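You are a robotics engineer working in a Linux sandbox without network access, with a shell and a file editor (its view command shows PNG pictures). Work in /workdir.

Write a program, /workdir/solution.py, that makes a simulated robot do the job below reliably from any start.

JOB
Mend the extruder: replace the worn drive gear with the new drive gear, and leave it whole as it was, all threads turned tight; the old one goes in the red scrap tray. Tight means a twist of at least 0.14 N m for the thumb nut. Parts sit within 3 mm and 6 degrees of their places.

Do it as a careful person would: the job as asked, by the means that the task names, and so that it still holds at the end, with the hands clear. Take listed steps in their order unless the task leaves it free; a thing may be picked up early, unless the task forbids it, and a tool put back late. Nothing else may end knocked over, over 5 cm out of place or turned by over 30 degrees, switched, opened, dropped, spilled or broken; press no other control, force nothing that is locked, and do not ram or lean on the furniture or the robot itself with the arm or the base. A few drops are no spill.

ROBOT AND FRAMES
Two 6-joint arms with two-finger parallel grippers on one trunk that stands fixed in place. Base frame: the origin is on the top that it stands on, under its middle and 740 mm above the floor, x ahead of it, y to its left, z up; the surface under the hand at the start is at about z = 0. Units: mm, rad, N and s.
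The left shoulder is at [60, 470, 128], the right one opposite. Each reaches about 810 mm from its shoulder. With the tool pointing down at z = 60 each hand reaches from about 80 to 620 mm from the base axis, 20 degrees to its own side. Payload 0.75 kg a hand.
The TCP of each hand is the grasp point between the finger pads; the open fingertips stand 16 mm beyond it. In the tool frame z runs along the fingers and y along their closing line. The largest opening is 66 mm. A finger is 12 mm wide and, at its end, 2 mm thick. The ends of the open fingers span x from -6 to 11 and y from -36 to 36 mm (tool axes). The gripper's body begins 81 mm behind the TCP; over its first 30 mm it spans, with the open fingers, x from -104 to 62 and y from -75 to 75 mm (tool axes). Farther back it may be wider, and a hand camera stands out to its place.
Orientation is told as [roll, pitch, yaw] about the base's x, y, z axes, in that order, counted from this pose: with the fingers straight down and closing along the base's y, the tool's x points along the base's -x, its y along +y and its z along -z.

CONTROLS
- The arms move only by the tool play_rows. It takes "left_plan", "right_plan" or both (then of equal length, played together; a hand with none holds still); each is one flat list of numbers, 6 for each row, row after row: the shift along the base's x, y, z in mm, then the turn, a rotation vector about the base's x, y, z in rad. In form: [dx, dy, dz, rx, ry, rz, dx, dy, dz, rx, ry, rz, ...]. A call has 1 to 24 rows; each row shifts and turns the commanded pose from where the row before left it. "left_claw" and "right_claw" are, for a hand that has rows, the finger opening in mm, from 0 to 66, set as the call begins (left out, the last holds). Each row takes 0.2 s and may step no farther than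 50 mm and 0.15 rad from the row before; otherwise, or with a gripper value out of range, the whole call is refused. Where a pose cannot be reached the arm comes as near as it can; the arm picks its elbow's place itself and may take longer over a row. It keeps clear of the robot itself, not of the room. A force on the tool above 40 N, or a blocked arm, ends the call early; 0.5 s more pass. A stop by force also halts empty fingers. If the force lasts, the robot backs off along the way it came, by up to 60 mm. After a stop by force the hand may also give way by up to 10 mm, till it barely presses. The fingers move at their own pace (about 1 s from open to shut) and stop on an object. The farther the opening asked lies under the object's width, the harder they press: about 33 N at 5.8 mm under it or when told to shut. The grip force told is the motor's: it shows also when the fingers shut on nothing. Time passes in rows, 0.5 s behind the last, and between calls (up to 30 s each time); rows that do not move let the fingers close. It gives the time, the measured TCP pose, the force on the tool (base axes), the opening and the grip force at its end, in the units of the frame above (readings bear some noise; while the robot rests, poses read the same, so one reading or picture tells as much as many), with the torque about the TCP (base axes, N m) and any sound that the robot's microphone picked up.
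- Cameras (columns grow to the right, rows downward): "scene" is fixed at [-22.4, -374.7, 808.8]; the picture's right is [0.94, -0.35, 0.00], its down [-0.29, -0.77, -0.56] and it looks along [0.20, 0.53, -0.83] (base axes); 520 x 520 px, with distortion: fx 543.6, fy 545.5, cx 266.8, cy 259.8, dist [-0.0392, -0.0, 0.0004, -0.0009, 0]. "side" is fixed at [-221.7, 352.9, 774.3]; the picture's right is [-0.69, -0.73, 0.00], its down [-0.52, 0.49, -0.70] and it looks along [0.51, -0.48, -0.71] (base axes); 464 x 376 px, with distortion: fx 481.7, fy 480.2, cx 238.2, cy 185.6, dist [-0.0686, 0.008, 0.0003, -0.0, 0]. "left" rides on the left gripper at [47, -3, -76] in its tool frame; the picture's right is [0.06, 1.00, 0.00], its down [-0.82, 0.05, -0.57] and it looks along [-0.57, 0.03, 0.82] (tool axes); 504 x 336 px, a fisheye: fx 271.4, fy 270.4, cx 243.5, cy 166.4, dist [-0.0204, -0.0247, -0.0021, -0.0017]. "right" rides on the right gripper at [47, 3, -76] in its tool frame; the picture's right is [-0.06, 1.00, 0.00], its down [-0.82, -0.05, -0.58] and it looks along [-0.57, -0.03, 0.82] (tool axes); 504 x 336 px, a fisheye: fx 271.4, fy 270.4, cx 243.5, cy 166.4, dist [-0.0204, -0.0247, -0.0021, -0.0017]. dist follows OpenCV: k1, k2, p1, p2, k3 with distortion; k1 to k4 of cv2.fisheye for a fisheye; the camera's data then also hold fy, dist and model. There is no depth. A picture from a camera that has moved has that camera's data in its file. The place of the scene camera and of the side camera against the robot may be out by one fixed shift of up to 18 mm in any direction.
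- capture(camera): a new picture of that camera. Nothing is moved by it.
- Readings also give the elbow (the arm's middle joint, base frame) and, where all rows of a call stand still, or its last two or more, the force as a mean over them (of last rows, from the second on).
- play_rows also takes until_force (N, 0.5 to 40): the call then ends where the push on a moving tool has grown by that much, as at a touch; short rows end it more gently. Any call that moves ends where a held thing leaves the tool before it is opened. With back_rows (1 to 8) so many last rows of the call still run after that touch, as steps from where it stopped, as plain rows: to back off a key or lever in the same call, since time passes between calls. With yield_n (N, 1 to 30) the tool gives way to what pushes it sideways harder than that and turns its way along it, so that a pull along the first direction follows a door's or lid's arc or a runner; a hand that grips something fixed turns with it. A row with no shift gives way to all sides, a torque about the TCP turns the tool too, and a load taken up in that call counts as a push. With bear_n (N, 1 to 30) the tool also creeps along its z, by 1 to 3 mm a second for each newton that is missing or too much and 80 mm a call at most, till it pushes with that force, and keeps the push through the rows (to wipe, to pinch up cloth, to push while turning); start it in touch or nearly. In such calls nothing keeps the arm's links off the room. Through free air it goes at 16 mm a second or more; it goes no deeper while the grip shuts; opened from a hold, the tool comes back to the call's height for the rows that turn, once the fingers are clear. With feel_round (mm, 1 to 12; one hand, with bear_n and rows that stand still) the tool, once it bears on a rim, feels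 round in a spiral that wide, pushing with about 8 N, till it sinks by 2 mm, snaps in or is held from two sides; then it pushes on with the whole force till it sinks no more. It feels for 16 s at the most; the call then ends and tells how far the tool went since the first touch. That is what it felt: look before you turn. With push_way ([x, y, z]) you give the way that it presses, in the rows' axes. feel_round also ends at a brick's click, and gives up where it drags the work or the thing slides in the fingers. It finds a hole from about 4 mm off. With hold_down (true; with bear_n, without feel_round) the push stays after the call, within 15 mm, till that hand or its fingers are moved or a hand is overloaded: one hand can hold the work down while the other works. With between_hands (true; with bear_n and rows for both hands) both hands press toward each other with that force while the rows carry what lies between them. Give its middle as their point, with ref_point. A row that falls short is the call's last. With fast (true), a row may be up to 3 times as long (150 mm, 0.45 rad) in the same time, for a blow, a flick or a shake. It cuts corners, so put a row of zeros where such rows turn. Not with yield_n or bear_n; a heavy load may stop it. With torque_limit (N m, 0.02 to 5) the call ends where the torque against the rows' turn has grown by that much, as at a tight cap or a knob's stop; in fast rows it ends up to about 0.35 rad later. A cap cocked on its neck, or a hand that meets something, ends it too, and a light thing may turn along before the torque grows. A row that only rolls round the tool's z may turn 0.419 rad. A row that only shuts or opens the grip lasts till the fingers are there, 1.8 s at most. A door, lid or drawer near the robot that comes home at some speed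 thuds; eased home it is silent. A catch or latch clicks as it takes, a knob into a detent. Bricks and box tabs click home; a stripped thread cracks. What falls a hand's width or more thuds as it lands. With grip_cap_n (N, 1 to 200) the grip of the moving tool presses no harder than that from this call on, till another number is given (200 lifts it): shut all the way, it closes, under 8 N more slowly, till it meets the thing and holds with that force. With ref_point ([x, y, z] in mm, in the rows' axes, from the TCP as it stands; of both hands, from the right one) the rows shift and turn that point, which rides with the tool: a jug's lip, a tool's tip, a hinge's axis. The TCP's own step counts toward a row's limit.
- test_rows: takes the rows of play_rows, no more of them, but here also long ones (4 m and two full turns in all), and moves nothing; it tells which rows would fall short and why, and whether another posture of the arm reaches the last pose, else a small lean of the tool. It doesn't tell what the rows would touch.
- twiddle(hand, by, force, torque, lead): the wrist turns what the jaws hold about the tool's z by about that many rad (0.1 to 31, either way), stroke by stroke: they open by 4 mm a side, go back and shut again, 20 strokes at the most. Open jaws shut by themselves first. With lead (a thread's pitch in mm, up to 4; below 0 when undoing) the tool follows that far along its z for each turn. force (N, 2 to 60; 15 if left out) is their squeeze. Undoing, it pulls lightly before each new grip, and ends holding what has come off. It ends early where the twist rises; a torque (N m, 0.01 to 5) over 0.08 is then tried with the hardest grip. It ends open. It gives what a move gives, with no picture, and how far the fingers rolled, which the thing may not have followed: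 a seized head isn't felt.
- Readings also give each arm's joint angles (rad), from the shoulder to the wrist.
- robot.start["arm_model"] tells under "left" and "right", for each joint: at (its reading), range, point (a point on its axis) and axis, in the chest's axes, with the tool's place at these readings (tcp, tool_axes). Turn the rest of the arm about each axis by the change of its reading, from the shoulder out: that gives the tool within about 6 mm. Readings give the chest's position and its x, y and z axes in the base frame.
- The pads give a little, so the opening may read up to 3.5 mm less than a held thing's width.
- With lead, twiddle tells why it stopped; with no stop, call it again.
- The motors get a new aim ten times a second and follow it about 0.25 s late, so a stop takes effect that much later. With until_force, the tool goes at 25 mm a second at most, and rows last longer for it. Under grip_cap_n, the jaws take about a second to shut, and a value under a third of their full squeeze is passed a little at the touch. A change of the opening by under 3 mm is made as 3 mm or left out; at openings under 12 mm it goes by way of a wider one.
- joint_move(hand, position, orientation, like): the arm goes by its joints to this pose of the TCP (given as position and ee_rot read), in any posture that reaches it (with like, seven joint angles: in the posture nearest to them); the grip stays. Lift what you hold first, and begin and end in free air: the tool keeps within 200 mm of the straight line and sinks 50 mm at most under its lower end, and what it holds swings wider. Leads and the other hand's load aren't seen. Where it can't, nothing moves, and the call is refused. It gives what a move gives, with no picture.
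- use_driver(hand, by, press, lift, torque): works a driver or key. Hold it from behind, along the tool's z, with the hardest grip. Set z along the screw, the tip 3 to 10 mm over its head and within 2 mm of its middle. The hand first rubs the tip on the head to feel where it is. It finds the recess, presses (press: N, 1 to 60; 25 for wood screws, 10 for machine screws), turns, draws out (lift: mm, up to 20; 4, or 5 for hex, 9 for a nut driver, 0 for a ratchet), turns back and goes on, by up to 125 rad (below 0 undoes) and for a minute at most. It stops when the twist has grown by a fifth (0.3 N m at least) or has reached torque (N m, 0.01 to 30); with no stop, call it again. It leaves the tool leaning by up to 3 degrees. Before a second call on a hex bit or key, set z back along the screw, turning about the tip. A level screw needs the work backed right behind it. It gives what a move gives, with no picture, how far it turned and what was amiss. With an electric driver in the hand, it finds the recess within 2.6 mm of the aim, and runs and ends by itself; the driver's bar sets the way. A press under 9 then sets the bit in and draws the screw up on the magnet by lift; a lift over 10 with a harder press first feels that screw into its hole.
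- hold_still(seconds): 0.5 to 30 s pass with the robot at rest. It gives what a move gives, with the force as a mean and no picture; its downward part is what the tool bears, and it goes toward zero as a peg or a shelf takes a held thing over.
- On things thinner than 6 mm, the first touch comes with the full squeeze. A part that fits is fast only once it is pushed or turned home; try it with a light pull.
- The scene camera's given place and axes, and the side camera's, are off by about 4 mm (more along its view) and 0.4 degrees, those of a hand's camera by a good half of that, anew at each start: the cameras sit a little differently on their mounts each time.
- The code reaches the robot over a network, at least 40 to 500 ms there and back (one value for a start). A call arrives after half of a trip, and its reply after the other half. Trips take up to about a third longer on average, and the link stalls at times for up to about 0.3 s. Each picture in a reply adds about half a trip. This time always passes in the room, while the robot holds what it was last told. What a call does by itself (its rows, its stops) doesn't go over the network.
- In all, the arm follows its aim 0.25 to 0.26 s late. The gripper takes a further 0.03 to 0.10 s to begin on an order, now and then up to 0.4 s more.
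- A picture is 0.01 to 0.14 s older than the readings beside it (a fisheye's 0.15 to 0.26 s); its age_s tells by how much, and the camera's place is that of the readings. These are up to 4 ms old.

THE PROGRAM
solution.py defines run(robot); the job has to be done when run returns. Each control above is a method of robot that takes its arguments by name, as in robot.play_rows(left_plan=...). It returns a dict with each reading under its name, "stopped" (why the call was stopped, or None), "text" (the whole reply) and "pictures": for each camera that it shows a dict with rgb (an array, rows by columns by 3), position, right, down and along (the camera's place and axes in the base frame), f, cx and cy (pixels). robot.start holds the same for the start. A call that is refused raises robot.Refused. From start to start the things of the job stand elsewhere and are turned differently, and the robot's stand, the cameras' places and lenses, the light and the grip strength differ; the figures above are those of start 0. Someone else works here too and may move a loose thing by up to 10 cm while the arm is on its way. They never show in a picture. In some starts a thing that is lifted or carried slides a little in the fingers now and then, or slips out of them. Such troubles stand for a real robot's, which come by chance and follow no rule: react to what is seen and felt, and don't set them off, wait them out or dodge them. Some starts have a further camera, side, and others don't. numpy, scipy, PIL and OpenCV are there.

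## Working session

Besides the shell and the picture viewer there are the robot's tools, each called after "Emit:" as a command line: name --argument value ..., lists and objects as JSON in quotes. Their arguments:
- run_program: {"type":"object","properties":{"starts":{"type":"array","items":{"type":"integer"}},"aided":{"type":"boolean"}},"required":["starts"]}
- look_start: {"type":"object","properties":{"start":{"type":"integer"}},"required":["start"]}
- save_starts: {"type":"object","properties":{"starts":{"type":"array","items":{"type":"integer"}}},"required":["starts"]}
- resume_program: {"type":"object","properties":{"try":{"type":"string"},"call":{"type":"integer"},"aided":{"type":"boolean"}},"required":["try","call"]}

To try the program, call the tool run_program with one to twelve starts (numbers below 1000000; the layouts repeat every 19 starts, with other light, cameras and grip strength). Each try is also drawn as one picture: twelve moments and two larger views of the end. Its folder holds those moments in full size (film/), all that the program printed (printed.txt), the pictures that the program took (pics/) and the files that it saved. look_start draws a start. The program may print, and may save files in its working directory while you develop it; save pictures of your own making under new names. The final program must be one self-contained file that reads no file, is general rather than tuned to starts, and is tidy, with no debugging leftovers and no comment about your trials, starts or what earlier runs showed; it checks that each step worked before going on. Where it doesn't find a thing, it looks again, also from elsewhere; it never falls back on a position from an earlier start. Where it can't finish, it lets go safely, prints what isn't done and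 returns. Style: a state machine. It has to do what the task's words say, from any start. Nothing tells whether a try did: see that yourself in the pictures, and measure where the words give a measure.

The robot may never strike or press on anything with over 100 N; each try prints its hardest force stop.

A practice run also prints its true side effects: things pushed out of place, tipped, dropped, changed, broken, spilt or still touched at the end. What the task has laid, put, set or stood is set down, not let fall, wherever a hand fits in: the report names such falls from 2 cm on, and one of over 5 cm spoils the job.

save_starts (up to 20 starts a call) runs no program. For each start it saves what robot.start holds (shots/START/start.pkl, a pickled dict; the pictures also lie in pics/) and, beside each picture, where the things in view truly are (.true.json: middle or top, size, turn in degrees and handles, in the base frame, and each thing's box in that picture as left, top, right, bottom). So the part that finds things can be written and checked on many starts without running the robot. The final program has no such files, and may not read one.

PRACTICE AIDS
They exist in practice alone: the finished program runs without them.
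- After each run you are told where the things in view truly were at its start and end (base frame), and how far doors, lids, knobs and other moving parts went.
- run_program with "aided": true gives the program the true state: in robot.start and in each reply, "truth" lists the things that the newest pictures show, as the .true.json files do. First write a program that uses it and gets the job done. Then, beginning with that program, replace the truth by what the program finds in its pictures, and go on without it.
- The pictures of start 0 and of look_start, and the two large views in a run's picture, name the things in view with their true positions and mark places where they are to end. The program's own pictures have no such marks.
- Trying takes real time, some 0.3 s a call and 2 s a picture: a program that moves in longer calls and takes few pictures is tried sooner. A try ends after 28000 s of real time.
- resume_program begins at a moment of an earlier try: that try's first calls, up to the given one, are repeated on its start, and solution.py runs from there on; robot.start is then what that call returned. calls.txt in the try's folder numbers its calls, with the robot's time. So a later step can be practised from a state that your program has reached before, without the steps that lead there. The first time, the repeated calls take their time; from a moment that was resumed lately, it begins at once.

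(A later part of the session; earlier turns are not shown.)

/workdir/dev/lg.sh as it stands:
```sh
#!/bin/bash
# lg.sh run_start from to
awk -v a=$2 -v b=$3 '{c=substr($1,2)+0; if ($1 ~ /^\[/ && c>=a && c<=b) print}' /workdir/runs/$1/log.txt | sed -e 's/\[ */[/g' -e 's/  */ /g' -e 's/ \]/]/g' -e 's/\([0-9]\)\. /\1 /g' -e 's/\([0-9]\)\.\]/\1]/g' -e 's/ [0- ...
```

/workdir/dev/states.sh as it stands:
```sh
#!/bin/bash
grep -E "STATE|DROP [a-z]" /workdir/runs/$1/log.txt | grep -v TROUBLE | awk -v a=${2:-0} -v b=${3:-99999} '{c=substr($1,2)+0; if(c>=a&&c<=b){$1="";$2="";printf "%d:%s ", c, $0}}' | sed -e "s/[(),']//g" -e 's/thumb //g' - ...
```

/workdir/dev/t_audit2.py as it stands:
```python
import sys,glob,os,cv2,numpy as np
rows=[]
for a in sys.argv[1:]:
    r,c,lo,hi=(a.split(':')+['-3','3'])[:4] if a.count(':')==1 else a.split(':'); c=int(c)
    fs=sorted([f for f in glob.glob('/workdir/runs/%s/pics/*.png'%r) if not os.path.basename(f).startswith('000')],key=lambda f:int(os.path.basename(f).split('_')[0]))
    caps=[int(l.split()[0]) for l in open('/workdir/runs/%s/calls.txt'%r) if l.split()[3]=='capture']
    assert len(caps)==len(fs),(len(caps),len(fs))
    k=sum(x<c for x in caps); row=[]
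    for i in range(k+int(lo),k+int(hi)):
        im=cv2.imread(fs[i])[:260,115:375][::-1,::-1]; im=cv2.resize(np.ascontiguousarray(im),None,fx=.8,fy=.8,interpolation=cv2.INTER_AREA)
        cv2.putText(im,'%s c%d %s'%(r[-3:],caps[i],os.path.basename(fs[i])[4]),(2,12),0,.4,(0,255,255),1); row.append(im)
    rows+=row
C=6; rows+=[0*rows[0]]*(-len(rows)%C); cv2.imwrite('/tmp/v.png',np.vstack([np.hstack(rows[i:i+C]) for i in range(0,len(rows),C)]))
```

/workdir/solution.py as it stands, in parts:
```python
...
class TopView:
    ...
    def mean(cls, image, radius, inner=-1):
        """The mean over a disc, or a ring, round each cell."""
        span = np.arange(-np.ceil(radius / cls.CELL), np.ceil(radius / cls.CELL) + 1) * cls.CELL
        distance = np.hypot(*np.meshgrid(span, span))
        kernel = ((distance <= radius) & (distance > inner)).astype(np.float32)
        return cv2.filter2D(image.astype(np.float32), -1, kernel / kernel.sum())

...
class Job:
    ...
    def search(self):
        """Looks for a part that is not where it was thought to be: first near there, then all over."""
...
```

Emit:
run_program --starts '[240,241,242,243,244,245,246,247,252,253,255,257]' --aided true

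```text
start 240: the program ran to its end; ended at 1756 s after 924 calls; force stops 0; side effects: none; picture: runs/040_start240/film.png
truly, at the start (base frame, mm): new drive gear middle [122.0, -79.0, 9.0], turned 0.0 degrees; heat sink middle [205.0, -20.0, 58.0], turned -90.0 degrees; spacer middle [225.0, -40.0, 69.0], turned -90.0 degrees; spacer middle [185.0, 0.0, 69.0], turned -90.0 degrees; cooling fan middle [205.0, -20.0, 80.0], turned -90.0 degrees; thumb nut middle [225.0, -40.0, 93.0], turned -90.0 degrees; thumb nut middle [185.0, 0.0, 93.0], turned -90.0 degrees; red scrap tray top [100.0, -168.0, 4.0], turned -104.0 degrees; extruder leaflet middle [458.0, 98.0, 133.0], turned -107.0 degrees; oil can middle [600.0, -320.0, 93.0], turned -70.0 degrees; scrap tray middle [100.0, -168.0, 14.0], turned -104.0 degrees
truly, at the end (base frame, mm): heat sink middle [206.0, -20.0, 58.0], turned -90.0 degrees; spacer middle [185.0, 1.0, 69.0], turned -91.0 degrees; cooling fan middle [205.0, -21.0, 80.0], turned -90.0 degrees; thumb nut middle [225.0, -40.0, 93.0], turned 125.0 degrees; thumb nut middle [185.0, 0.0, 93.0], turned 121.0 degrees; worn drive gear middle [102.0, -168.0, 13.0], turned -53.0 degrees; red scrap tray top [100.0, -168.0, 4.0], turned -104.0 degrees; scrap tray middle [100.0, -168.0, 14.0], turned -104.0 degrees; extruder leaflet middle [458.0, 98.0, 133.0], turned -107.0 degrees; oil can middle [600.0, -320.0, 93.0], turned -70.0 degrees
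The new gear is fitted, the extruder is whole and tight, and the worn gear lies in the tray.

start 241: the program ran to its end; ended at 1458 s after 1033 calls; force stops 0; side effects: none; picture: runs/040_start241/film.png
truly, at the start (base frame, mm): new drive gear middle [199.0, -121.0, 9.0], turned -27.0 degrees; heat sink middle [155.0, -20.0, 58.0], turned -90.0 degrees; spacer middle [175.0, -40.0, 69.0], turned -90.0 degrees; spacer middle [135.0, 0.0, 69.0], turned -90.0 degrees; cooling fan middle [155.0, -20.0, 80.0], turned -90.0 degrees; thumb nut middle [175.0, -40.0, 93.0], turned -90.0 degrees; thumb nut middle [135.0, 0.0, 93.0], turned -90.0 degrees; red scrap tray top [135.0, -243.0, 4.0], turned -70.0 degrees; extruder leaflet middle [430.0, 69.0, 133.0], turned -98.0 degrees; scrap tray middle [135.0, -243.0, 14.0], turned -70.0 degrees; oil can middle [550.0, -320.0, 93.0], turned -70.0 degrees
truly, at the end (base frame, mm): heat sink middle [156.0, -19.0, 58.0], turned -90.0 degrees; spacer middle [176.0, -40.0, 69.0], turned -91.0 degrees; cooling fan middle [156.0, -20.0, 80.0], turned -90.0 degrees; thumb nut middle [175.0, -40.0, 93.0], turned 115.0 degrees; thumb nut middle [135.0, 0.0, 93.0], turned -70.0 degrees; worn drive gear middle [135.0, -241.0, 13.0], turned -153.0 degrees; red scrap tray top [136.0, -242.0, 4.0], turned -70.0 degrees; scrap tray middle [136.0, -242.0, 14.0], turned -70.0 degrees; extruder leaflet middle [430.0, 69.0, 133.0], turned -98.0 degrees; oil can middle [550.0, -320.0, 93.0], turned -70.0 degrees
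The new gear is fitted, the extruder is whole and tight, and the worn gear lies in the tray.

start 242: the program ran to its end; ended at 1546 s after 989 calls; force stops 0; side effects: none; picture: runs/040_start242/film.png
truly, at the start (base frame, mm): new drive gear middle [124.0, 147.0, 9.0], turned -146.0 degrees; heat sink middle [255.0, 80.0, 58.0], turned -90.0 degrees; spacer middle [235.0, 100.0, 69.0], turned -90.0 degrees; cooling fan middle [255.0, 80.0, 80.0], turned -90.0 degrees; thumb nut middle [275.0, 60.0, 93.0], turned -90.0 degrees; thumb nut middle [235.0, 100.0, 93.0], turned -90.0 degrees; red scrap tray top [316.0, -153.0, 4.0], turned -107.0 degrees; extruder leaflet middle [458.0, 171.0, 133.0], turned -97.0 degrees; scrap tray middle [316.0, -153.0, 14.0], turned -107.0 degrees
truly, at the end (base frame, mm): heat sink middle [256.0, 79.0, 58.0], turned -90.0 degrees; spacer middle [276.0, 59.0, 69.0], turned -95.0 degrees; spacer middle [236.0, 100.0, 69.0], turned -90.0 degrees; cooling fan middle [255.0, 81.0, 80.0], turned -90.0 degrees; thumb nut middle [275.0, 60.0, 93.0], turned 74.0 degrees; thumb nut middle [235.0, 100.0, 93.0], turned 75.0 degrees; worn drive gear middle [319.0, -156.0, 13.0], turned -52.0 degrees; red scrap tray top [316.0, -153.0, 4.0], turned -107.0 degrees; scrap tray middle [316.0, -153.0, 14.0], turned -107.0 degrees; extruder leaflet middle [458.0, 171.0, 133.0], turned -97.0 degrees; spider abdomen middle [273.0, -694.0, 54.0], turned 0.0 degrees
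The new gear is fitted, the extruder is whole and tight, and the worn gear lies in the tray.

start 243: the program ran to its end; ended at 1607 s after 986 calls; force stops 0; side effects: none; picture: runs/040_start243/film.png
truly, at the start (base frame, mm): new drive gear middle [344.0, 153.0, 9.0], turned 80.0 degrees; heat sink middle [255.0, 30.0, 58.0], turned -90.0 degrees; spacer middle [275.0, 10.0, 69.0], turned -90.0 degrees; spacer middle [235.0, 50.0, 69.0], turned -90.0 degrees; cooling fan middle [255.0, 30.0, 80.0], turned -90.0 degrees; thumb nut middle [275.0, 10.0, 93.0], turned -90.0 degrees; thumb nut middle [235.0, 50.0, 93.0], turned -90.0 degrees; red scrap tray top [342.0, -106.0, 4.0], turned -117.0 degrees; scrap tray middle [342.0, -106.0, 14.0], turned -117.0 degrees; extruder leaflet middle [560.0, 62.0, 133.0], turned -82.0 degrees; oil can middle [650.0, -270.0, 93.0], turned -70.0 degrees
truly, at the end (base frame, mm): heat sink middle [256.0, 29.0, 58.0], turned -90.0 degrees; spacer middle [276.0, 10.0, 69.0], turned -94.0 degrees; spacer middle [236.0, 49.0, 69.0], turned -115.0 degrees; cooling fan middle [255.0, 31.0, 80.0], turned -90.0 degrees; thumb nut middle [275.0, 10.0, 93.0], turned 66.0 degrees; thumb nut middle [235.0, 50.0, 93.0], turned 76.0 degrees; worn drive gear middle [343.0, -108.0, 13.0], turned -118.0 degrees; red scrap tray top [342.0, -106.0, 4.0], turned -117.0 degrees; scrap tray middle [342.0, -106.0, 14.0], turned -117.0 degrees; extruder leaflet middle [560.0, 62.0, 133.0], turned -82.0 degrees; spider abdomen middle [273.0, -744.0, 54.0], turned 0.0 degrees
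The new gear is fitted, the extruder is whole and tight, and the worn gear lies in the tray.

start 244: the program ran to its end; ended at 1653 s after 1016 calls; force stops 0; side effects: none; picture: runs/040_start244/film.png
truly, at the start (base frame, mm): new drive gear middle [325.0, 180.0, 9.0], turned -139.0 degrees; heat sink middle [255.0, -20.0, 58.0], turned -90.0 degrees; spacer middle [275.0, -40.0, 69.0], turned -90.0 degrees; spacer middle [235.0, 0.0, 69.0], turned -90.0 degrees; cooling fan middle [255.0, -20.0, 80.0], turned -90.0 degrees; thumb nut middle [275.0, -40.0, 93.0], turned -90.0 degrees; thumb nut middle [235.0, 0.0, 93.0], turned -90.0 degrees; red scrap tray top [235.0, -164.0, 4.0], turned 60.0 degrees; scrap tray middle [235.0, -164.0, 14.0], turned 60.0 degrees; extruder leaflet middle [491.0, 24.0, 133.0], turned -83.0 degrees
truly, at the end (base frame, mm): heat sink middle [255.0, -19.0, 58.0], turned -90.0 degrees; spacer middle [275.0, -40.0, 69.0], turned -90.0 degrees; spacer middle [235.0, 1.0, 69.0], turned -90.0 degrees; cooling fan middle [255.0, -19.0, 80.0], turned -90.0 degrees; thumb nut middle [275.0, -40.0, 93.0], turned 125.0 degrees; thumb nut middle [235.0, 0.0, 93.0], turned 117.0 degrees; worn drive gear middle [235.0, -164.0, 13.0], turned -73.0 degrees; red scrap tray top [235.0, -164.0, 4.0], turned 60.0 degrees; scrap tray middle [235.0, -164.0, 14.0], turned 60.0 degrees; extruder leaflet middle [491.0, 24.0, 133.0], turned -83.0 degrees
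T@673 fit: the spacer does not go on
T@690 fit: the spacer does not go on
The new gear is fitted, the extruder is whole and tight, and the worn gear lies in the tray.

start 245: the program ran to its end; ended at 1524 s after 944 calls; force stops 0; side effects: none; picture: runs/040_start245/film.png
truly, at the start (base frame, mm): new drive gear middle [152.0, 47.0, 9.0], turned 113.0 degrees; heat sink middle [255.0, 80.0, 58.0], turned -90.0 degrees; spacer middle [275.0, 60.0, 69.0], turned -90.0 degrees; spacer middle [235.0, 100.0, 69.0], turned -90.0 degrees; cooling fan middle [255.0, 80.0, 80.0], turned -90.0 degrees; thumb nut middle [275.0, 60.0, 93.0], turned -90.0 degrees; thumb nut middle [235.0, 100.0, 93.0], turned -90.0 degrees; red scrap tray top [213.0, -47.0, 4.0], turned 66.0 degrees; scrap tray middle [213.0, -47.0, 14.0], turned 66.0 degrees; extruder leaflet middle [583.0, 117.0, 133.0], turned -90.0 degrees; oil can middle [650.0, -220.0, 93.0], turned -70.0 degrees
truly, at the end (base frame, mm): heat sink middle [256.0, 80.0, 58.0], turned -90.0 degrees; spacer middle [236.0, 99.0, 69.0], turned -89.0 degrees; cooling fan middle [256.0, 79.0, 80.0], turned -90.0 degrees; thumb nut middle [275.0, 60.0, 93.0], turned 72.0 degrees; thumb nut middle [235.0, 100.0, 93.0], turned 65.0 degrees; worn drive gear middle [213.0, -47.0, 13.0], turned -72.0 degrees; red scrap tray top [213.0, -47.0, 4.0], turned 66.0 degrees; scrap tray middle [213.0, -47.0, 14.0], turned 66.0 degrees; spider abdomen middle [273.0, -694.0, 54.0], turned 0.0 degrees; extruder leaflet middle [583.0, 117.0, 133.0], turned -90.0 degrees
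The new gear is fitted, the extruder is whole and tight, and the worn gear lies in the tray.

start 246: the program ran to its end; ended at 2094 s after 1037 calls; force stops 0; side effects: none; picture: runs/040_start246/film.png
truly, at the start (base frame, mm): new drive gear middle [230.0, 28.0, 9.0], turned -5.0 degrees; heat sink middle [155.0, 80.0, 58.0], turned -90.0 degrees; spacer middle [175.0, 60.0, 69.0], turned -90.0 degrees; spacer middle [135.0, 100.0, 69.0], turned -90.0 degrees; cooling fan middle [155.0, 80.0, 80.0], turned -90.0 degrees; thumb nut middle [175.0, 60.0, 93.0], turned -90.0 degrees; thumb nut middle [135.0, 100.0, 93.0], turned -90.0 degrees; red scrap tray top [141.0, -121.0, 4.0], turned -149.0 degrees; extruder leaflet middle [404.0, 203.0, 133.0], turned -91.0 degrees; scrap tray middle [141.0, -121.0, 14.0], turned -149.0 degrees; oil can middle [550.0, -220.0, 93.0], turned -70.0 degrees
truly, at the end (base frame, mm): heat sink middle [156.0, 79.0, 58.0], turned -90.0 degrees; spacer middle [175.0, 59.0, 69.0], turned -173.0 degrees; spacer middle [135.0, 99.0, 69.0], turned -90.0 degrees; cooling fan middle [156.0, 79.0, 80.0], turned -90.0 degrees; thumb nut middle [175.0, 60.0, 93.0], turned 157.0 degrees; thumb nut middle [135.0, 100.0, 93.0], turned 115.0 degrees; worn drive gear middle [142.0, -123.0, 13.0], turned -105.0 degrees; red scrap tray top [141.0, -121.0, 4.0], turned -149.0 degrees; extruder leaflet middle [404.0, 203.0, 133.0], turned -91.0 degrees; scrap tray middle [141.0, -121.0, 14.0], turned -149.0 degrees; oil can middle [550.0, -220.0, 93.0], turned -70.0 degrees; spider abdomen middle [173.0, -694.0, 54.0], turned 0.0 degrees
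T@751 pick_up:  1 (left hand): the held thing left the tool; the commanded 
The new gear is fitted, the extruder is whole and tight, and the worn gear lies in the tray.

start 247: the program ran to its end; ended at 1589 s after 1077 calls; force stops 0; side effects: none; picture: runs/040_start247/film.png
truly, at the start (base frame, mm): new drive gear middle [245.0, 106.0, 9.0], turned -60.0 degrees; heat sink middle [155.0, -20.0, 58.0], turned -90.0 degrees; spacer middle [175.0, -40.0, 69.0], turned -90.0 degrees; spacer middle [135.0, 0.0, 69.0], turned -90.0 degrees; cooling fan middle [155.0, -20.0, 80.0], turned -90.0 degrees; thumb nut middle [175.0, -40.0, 93.0], turned -90.0 degrees; thumb nut middle [135.0, 0.0, 93.0], turned -90.0 degrees; red scrap tray top [246.0, -87.0, 4.0], turned -38.0 degrees; extruder leaflet middle [452.0, 64.0, 133.0], turned -84.0 degrees; scrap tray middle [246.0, -87.0, 14.0], turned -38.0 degrees; oil can middle [550.0, -320.0, 93.0], turned -70.0 degrees
truly, at the end (base frame, mm): heat sink middle [155.0, -19.0, 58.0], turned -90.0 degrees; spacer middle [175.0, -39.0, 69.0], turned -93.0 degrees; spacer middle [134.0, 0.0, 69.0], turned -91.0 degrees; cooling fan middle [154.0, -19.0, 80.0], turned -90.0 degrees; thumb nut middle [175.0, -40.0, 93.0], turned 115.0 degrees; thumb nut middle [135.0, 0.0, 93.0], turned -131.0 degrees; worn drive gear middle [247.0, -89.0, 13.0], turned -133.0 degrees; red scrap tray top [246.0, -87.0, 4.0], turned -38.0 degrees; scrap tray middle [246.0, -87.0, 14.0], turned -38.0 degrees; extruder leaflet middle [452.0, 64.0, 133.0], turned -84.0 degrees; oil can middle [550.0, -320.0, 93.0], turned -70.0 degrees
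The new gear is fitted, the extruder is whole and tight, and the worn gear lies in the tray.

start 252: the program ran to its end; ended at 1769 s after 1058 calls; force stops 0; side effects: none; picture: runs/040_start252/film.png
truly, at the start (base frame, mm): new drive gear middle [279.0, 162.0, 9.0], turned 2.0 degrees; heat sink middle [205.0, 30.0, 58.0], turned -90.0 degrees; spacer middle [225.0, 10.0, 69.0], turned -90.0 degrees; spacer middle [185.0, 50.0, 69.0], turned -90.0 degrees; cooling fan middle [205.0, 30.0, 80.0], turned -90.0 degrees; thumb nut middle [225.0, 10.0, 93.0], turned -90.0 degrees; thumb nut middle [185.0, 50.0, 93.0], turned -90.0 degrees; red scrap tray top [284.0, -148.0, 4.0], turned -78.0 degrees; extruder leaflet middle [481.0, 114.0, 133.0], turned -89.0 degrees; scrap tray middle [284.0, -148.0, 14.0], turned -78.0 degrees; oil can middle [600.0, -270.0, 93.0], turned -70.0 degrees
truly, at the end (base frame, mm): heat sink middle [206.0, 29.0, 58.0], turned -90.0 degrees; cooling fan middle [205.0, 29.0, 80.0], turned -90.0 degrees; thumb nut middle [225.0, 10.0, 93.0], turned 69.0 degrees; thumb nut middle [185.0, 50.0, 93.0], turned 119.0 degrees; worn drive gear middle [282.0, -147.0, 13.0], turned 124.0 degrees; red scrap tray top [284.0, -147.0, 4.0], turned -78.0 degrees; scrap tray middle [284.0, -147.0, 14.0], turned -78.0 degrees; extruder leaflet middle [481.0, 114.0, 133.0], turned -89.0 degrees; oil can middle [600.0, -270.0, 93.0], turned -70.0 degrees
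T@398 lift_off:  3 (left hand): the held thing left the tool; the commanded 
T@421 lift_off:  3 (left hand): the held thing left the tool; the commanded 
The new gear is fitted, the extruder is whole and tight, and the worn gear lies in the tray.

start 253: the program ran to its end; ended at 1459 s after 1000 calls; force stops 0; side effects: none; picture: runs/040_start253/film.png
truly, at the start (base frame, mm): new drive gear middle [103.0, 137.0, 9.0], turned 8.0 degrees; heat sink middle [205.0, 30.0, 58.0], turned -90.0 degrees; spacer middle [225.0, 10.0, 69.0], turned -90.0 degrees; spacer middle [185.0, 50.0, 69.0], turned -90.0 degrees; cooling fan middle [205.0, 30.0, 80.0], turned -90.0 degrees; thumb nut middle [225.0, 10.0, 93.0], turned -90.0 degrees; thumb nut middle [185.0, 50.0, 93.0], turned -90.0 degrees; red scrap tray top [185.0, -152.0, 4.0], turned 38.0 degrees; extruder leaflet middle [483.0, 133.0, 133.0], turned -91.0 degrees; scrap tray middle [185.0, -152.0, 14.0], turned 38.0 degrees; oil can middle [600.0, -270.0, 93.0], turned -70.0 degrees
truly, at the end (base frame, mm): heat sink middle [205.0, 29.0, 58.0], turned -90.0 degrees; spacer middle [225.0, 9.0, 69.0], turned -130.0 degrees; spacer middle [185.0, 49.0, 69.0], turned -66.0 degrees; cooling fan middle [204.0, 31.0, 80.0], turned -90.0 degrees; thumb nut middle [225.0, 10.0, 93.0], turned -33.0 degrees; thumb nut middle [185.0, 50.0, 93.0], turned 116.0 degrees; worn drive gear middle [187.0, -151.0, 13.0], turned 8.0 degrees; red scrap tray top [186.0, -151.0, 4.0], turned 38.0 degrees; scrap tray middle [186.0, -151.0, 14.0], turned 38.0 degrees; extruder leaflet middle [483.0, 133.0, 133.0], turned -91.0 degrees; oil can middle [600.0, -270.0, 93.0], turned -70.0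 degrees
The new gear is fitted, the extruder is whole and tight, and the worn gear lies in the tray.

start 255: the program ran to its end; ended at 1803 s after 1199 calls; force stops 0; side effects: none; picture: runs/040_start255/film.png
truly, at the start (base frame, mm): new drive gear middle [86.0, 7.0, 9.0], turned 165.0 degrees; heat sink middle [155.0, 30.0, 58.0], turned -90.0 degrees; spacer middle [175.0, 10.0, 69.0], turned -90.0 degrees; spacer middle [135.0, 50.0, 69.0], turned -90.0 degrees; cooling fan middle [155.0, 30.0, 80.0], turned -90.0 degrees; thumb nut middle [175.0, 10.0, 93.0], turned -90.0 degrees; thumb nut middle [135.0, 50.0, 93.0], turned -90.0 degrees; worn drive gear middle [155.0, 30.0, 40.0], turned -90.0 degrees; red scrap tray top [199.0, -203.0, 4.0], turned -94.0 degrees; extruder leaflet middle [412.0, 94.0, 133.0], turned -92.0 degrees; scrap tray middle [199.0, -203.0, 14.0], turned -94.0 degrees; oil can middle [550.0, -270.0, 93.0], turned -70.0 degrees
truly, at the end (base frame, mm): new drive gear middle [155.0, 30.0, 40.0], turned 144.0 degrees; heat sink middle [156.0, 29.0, 58.0], turned -90.0 degrees; spacer middle [175.0, 9.0, 69.0], turned -87.0 degrees; spacer middle [136.0, 50.0, 69.0], turned -90.0 degrees; cooling fan middle [156.0, 29.0, 80.0], turned -90.0 degrees; thumb nut middle [175.0, 10.0, 93.0], turned 82.0 degrees; thumb nut middle [135.0, 50.0, 93.0], turned -134.0 degrees; worn drive gear middle [200.0, -204.0, 13.0], turned -51.0 degrees; red scrap tray top [199.0, -203.0, 4.0], turned -94.0 degrees; scrap tray middle [199.0, -203.0, 14.0], turned -94.0 degrees; extruder leaflet middle [412.0, 94.0, 133.0], turned -92.0 degrees; oil can middle [550.0, -270.0, 93.0], turned -70.0 degrees; spider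 abdomen middle [173.0, -744.0, 54.0], turned 0.0 degrees
T@972 pick_up: something holds the left arm back
The new gear is fitted, the extruder is whole and tight, and the worn gear lies in the tray.

start 257: the program ran to its end; ended at 1979 s after 1078 calls; force stops 0; side effects: none; picture: runs/040_start257/film.png
truly, at the start (base frame, mm): new drive gear middle [230.0, 148.0, 7.0], turned -119.0 degrees; heat sink middle [255.0, 80.0, 58.0], turned -90.0 degrees; spacer middle [275.0, 60.0, 69.0], turned -90.0 degrees; spacer middle [235.0, 100.0, 69.0], turned -90.0 degrees; cooling fan middle [255.0, 80.0, 80.0], turned -90.0 degrees; thumb nut middle [275.0, 60.0, 93.0], turned -90.0 degrees; thumb nut middle [235.0, 100.0, 93.0], turned -90.0 degrees; red scrap tray top [161.0, -100.0, 4.0], turned -96.0 degrees; scrap tray middle [161.0, -100.0, 14.0], turned -96.0 degrees; extruder leaflet middle [584.0, 113.0, 133.0], turned -82.0 degrees
truly, at the end (base frame, mm): heat sink middle [256.0, 80.0, 58.0], turned -90.0 degrees; spacer middle [275.0, 59.0, 69.0], turned -90.0 degrees; spacer middle [234.0, 99.0, 69.0], turned -60.0 degrees; cooling fan middle [256.0, 80.0, 80.0], turned -90.0 degrees; thumb nut middle [275.0, 60.0, 93.0], turned 68.0 degrees; thumb nut middle [235.0, 100.0, 93.0], turned 75.0 degrees; worn drive gear middle [163.0, -74.0, 13.0], turned -117.0 degrees; red scrap tray top [161.0, -101.0, 4.0], turned -96.0 degrees; scrap tray middle [161.0, -101.0, 14.0], turned -96.0 degrees; spider abdomen middle [273.0, -694.0, 54.0], turned 0.0 degrees; extruder leaflet middle [584.0, 113.0, 133.0], turned -82.0 degrees
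T@402 set_down:  8 (left hand): the held thing left the tool; the commanded 
T@522 pick_up: the new gear lies the other way up
The new gear is fitted, the extruder is whole and tight, and the worn gear lies in the tray.
```

```bash
cd /workdir; cp /tmp/final_037.py solution.py; cat > dev/t_twist.py <<'EOF'
import glob,re,sys,numpy as np
out=[]
for d in sorted(glob.glob('/workdir/runs/%s_*'%sys.argv[1])):
    fr=[];tw=[];res=[];st=''
    for l in open(d+'/log.txt'):
        m=re.search(r'STATE (\w+)',l)
        if m:
            if st=='screw_on' and m[1]=='check_seat': res.append(min(tw[-2:])-np.mean(fr))
            st=m[1]
        m=re.search(r'roll (\S+) got .*?(\{.*\}).* M \[(.*?)\]',l)
        if m:
            z=float(m[3].split()[2])
            if '0.35' in m[2]: fr.append(abs(z))
            elif m[1]=='0.07': tw.append(z)
    out.append('%s:%s'%(d[-3:],'/'.join('%.2f'%r for r in res)))
print(' '.join(out))
EOF
python3 dev/t_twist.py 038; python3 dev/t_twist.py 040; grep -h "seated spacer" runs/040_start252/log.txt; W=130 dev/lg.sh 040_start255 955 980 | cut -c1-125 | grep -v " fit " | tail -22; p=040_start; dev/states.sh ${p}252 640 830; python3 dev/t_audit2.py ${p}255:972:-3:3 ${p}252:398:-2:4 ${p}252:790:-9:3
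```

```text
212:0.23/0.21 213:0.24/0.27 214:0.21/0.22 215:0.23/0.23 216:0.24/0.25 217:0.27/0.20 218:0.27/0.23 219:0.26/0.25 220:0.21/0.23 221:0.23/0.22 222:0.29/0.21 223:0.23/0.25
240:0.22/0.23 241:0.24/0.23 242:0.24/0.26 243:0.27/0.22 244:0.24/0.25 245:0.23/0.22 246:0.25/0.25 247:0.23/0.23 252:0.32/0.25 253:0.23/0.22 255:0.27/0.25 257:0.26/0.22
[701 1156]   seated spacer True [0. 0. 0.]
[750 1234]   seated spacer True [ 0. -0.  0.]
955 roll 0.07 got 0.04 {} at [175.7 12.4 106.5] F [0.1 0.1 1.3] M [0.1 0.12 0.3] op 20.4
956 roll 0.07 got 0.07 {} at [175.7 12.4 106.5] F [0 -0.9 -2.8] M [0.04 0.02 0.34] op 20.4
957 grip 36.1 -> 36.3 F [-0.5 0 0.4]
958 move l lift [175.7 12.6 114.5] miss [0.1 -1.5 3.1 -0.5 -0 -0.7] F [0.2 -1.3 -0.6] op 36.3
959 move l lift [175.7 14.1 133.5] miss [-0.7 -0.8 1.9 -0 0.1 -0.5] F [0.9 0.3 -1.3] op 36.3
959 STATE check_seat ('thumb nut', 'askew')
962 seated thumb nut True [-0 -0 0]
962 STATE pick_up ('thumb nut', 'loose')
963 move l travel [208.6 223.4 118.6] miss [-3.1 5 -8.6 -0.4 0.2 -0.1] F [0 -0.8 1.6] op 36.3
966 move l pick_up [209.9 226.1 59] miss [-5.1 7.4 -8.3 0.1 0.1 -0.1] F [0 0.3 1.1] op 36.3
969 move l pick_up [209.5 225.6 31.2] miss [-4.4 6.9 -5.8 0.6 0.3 -0.1] F [0.4 0.2 0.7] op 36.3
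971 side thumb nut False [(True, 4.65, False), (True, 2.23, False)]
972 move l settle [209.1 225.1 28.2] miss [-4.6 6.3 -4.9 0.6 0.4 -0] F [0.6 0.1 1.3] op 36.3
972 TROUBLE pick_up Trouble something holds the left arm back
972 STATE recover ('thumb nut', 'loose')
974 grip 36.3 -> 36.3 F [-1 0 -1.1]
976 move l lift [213.7 218.3 138] miss [-0.6 -0.8 0.8 0.1 0.1 -0] F [-0.1 -0.2 -1.1] op 36.3
977 STATE pick_up ('thumb nut', 'loose')
978 move l travel [185 218.7 116.4] miss [0.9 -0.1 -0.2 0.2 -0.3 0.1] F [0.7 -1 0.8] op 36.3
648:check_seat heat sink askew 650:pick_up spacer loose 668:fit spacer held 699:check_seat spacer askew 701:pick_up spacer loose 721:fit spacer held 748:check_seat spacer askew 750:pick_up fan loose 771:fit fan held 798:check_seat fan askew 800:pick_up nut loose 806:pick_up nut loose 825:fit nut held 
```

View /tmp/v.png

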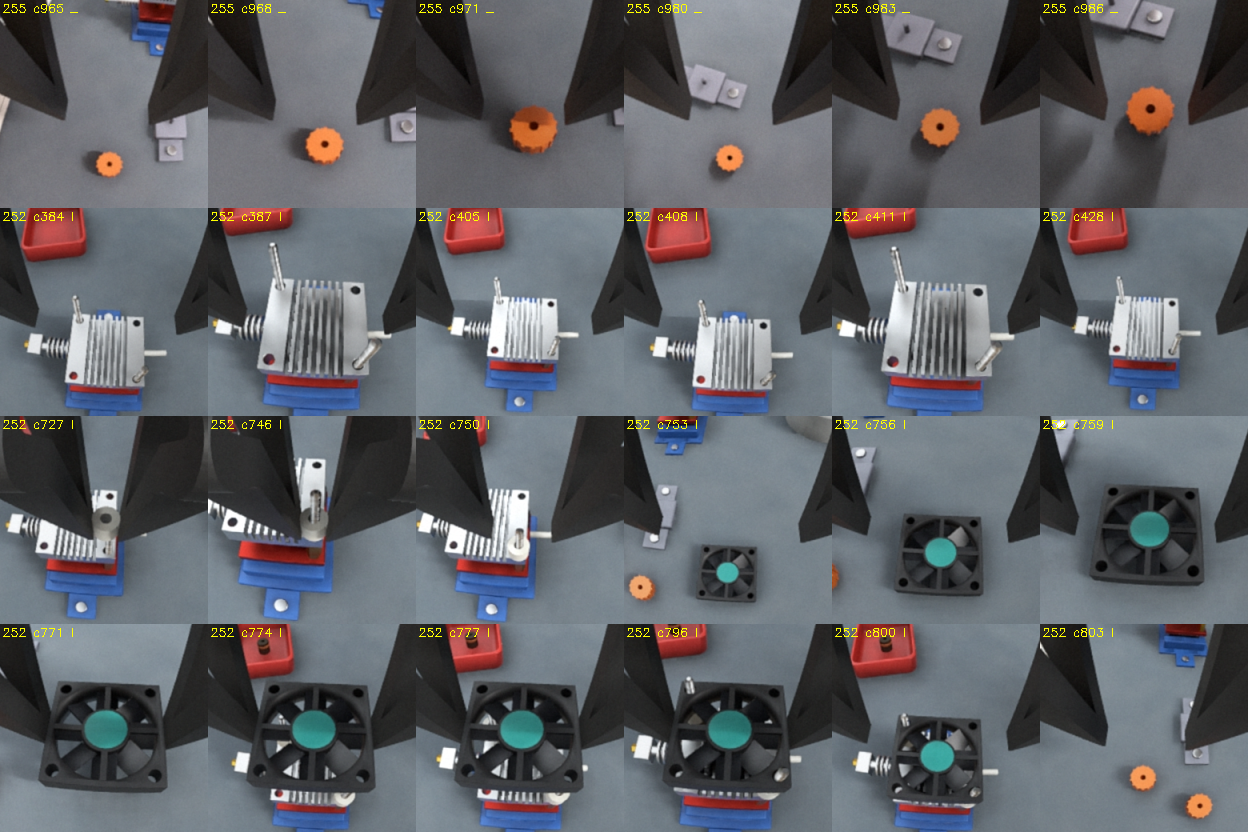

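```bash
cd /workdir; ls; cat dev/build.sh; wc -l src/p*.py; cmp solution.py /tmp/final_037.py && echo same; ls runs 2>/dev/null | tail -5
```

```text
dev
pics
runs
shots
solution.py
src
start0
#!/bin/bash
# build.sh [dev|final] [extra file]
cd /workdir
if [ "$1" = final ]; then cat src/p[0-9]*.py > solution.py; else cat src/p[0-9]*.py $2 dev/z_dev.py > solution.py; fi
NOLOG=1 python3 -c "import solution" && wc -l solution.py
    89 src/p00_head.py
   424 src/p10_view.py
    83 src/p20_things.py
   348 src/p30_arm.py
   362 src/p40_bench.py
   814 src/p50_job.py
  2120 total
same
040_start247
040_start252
040_start253
040_start255
040_start257
```

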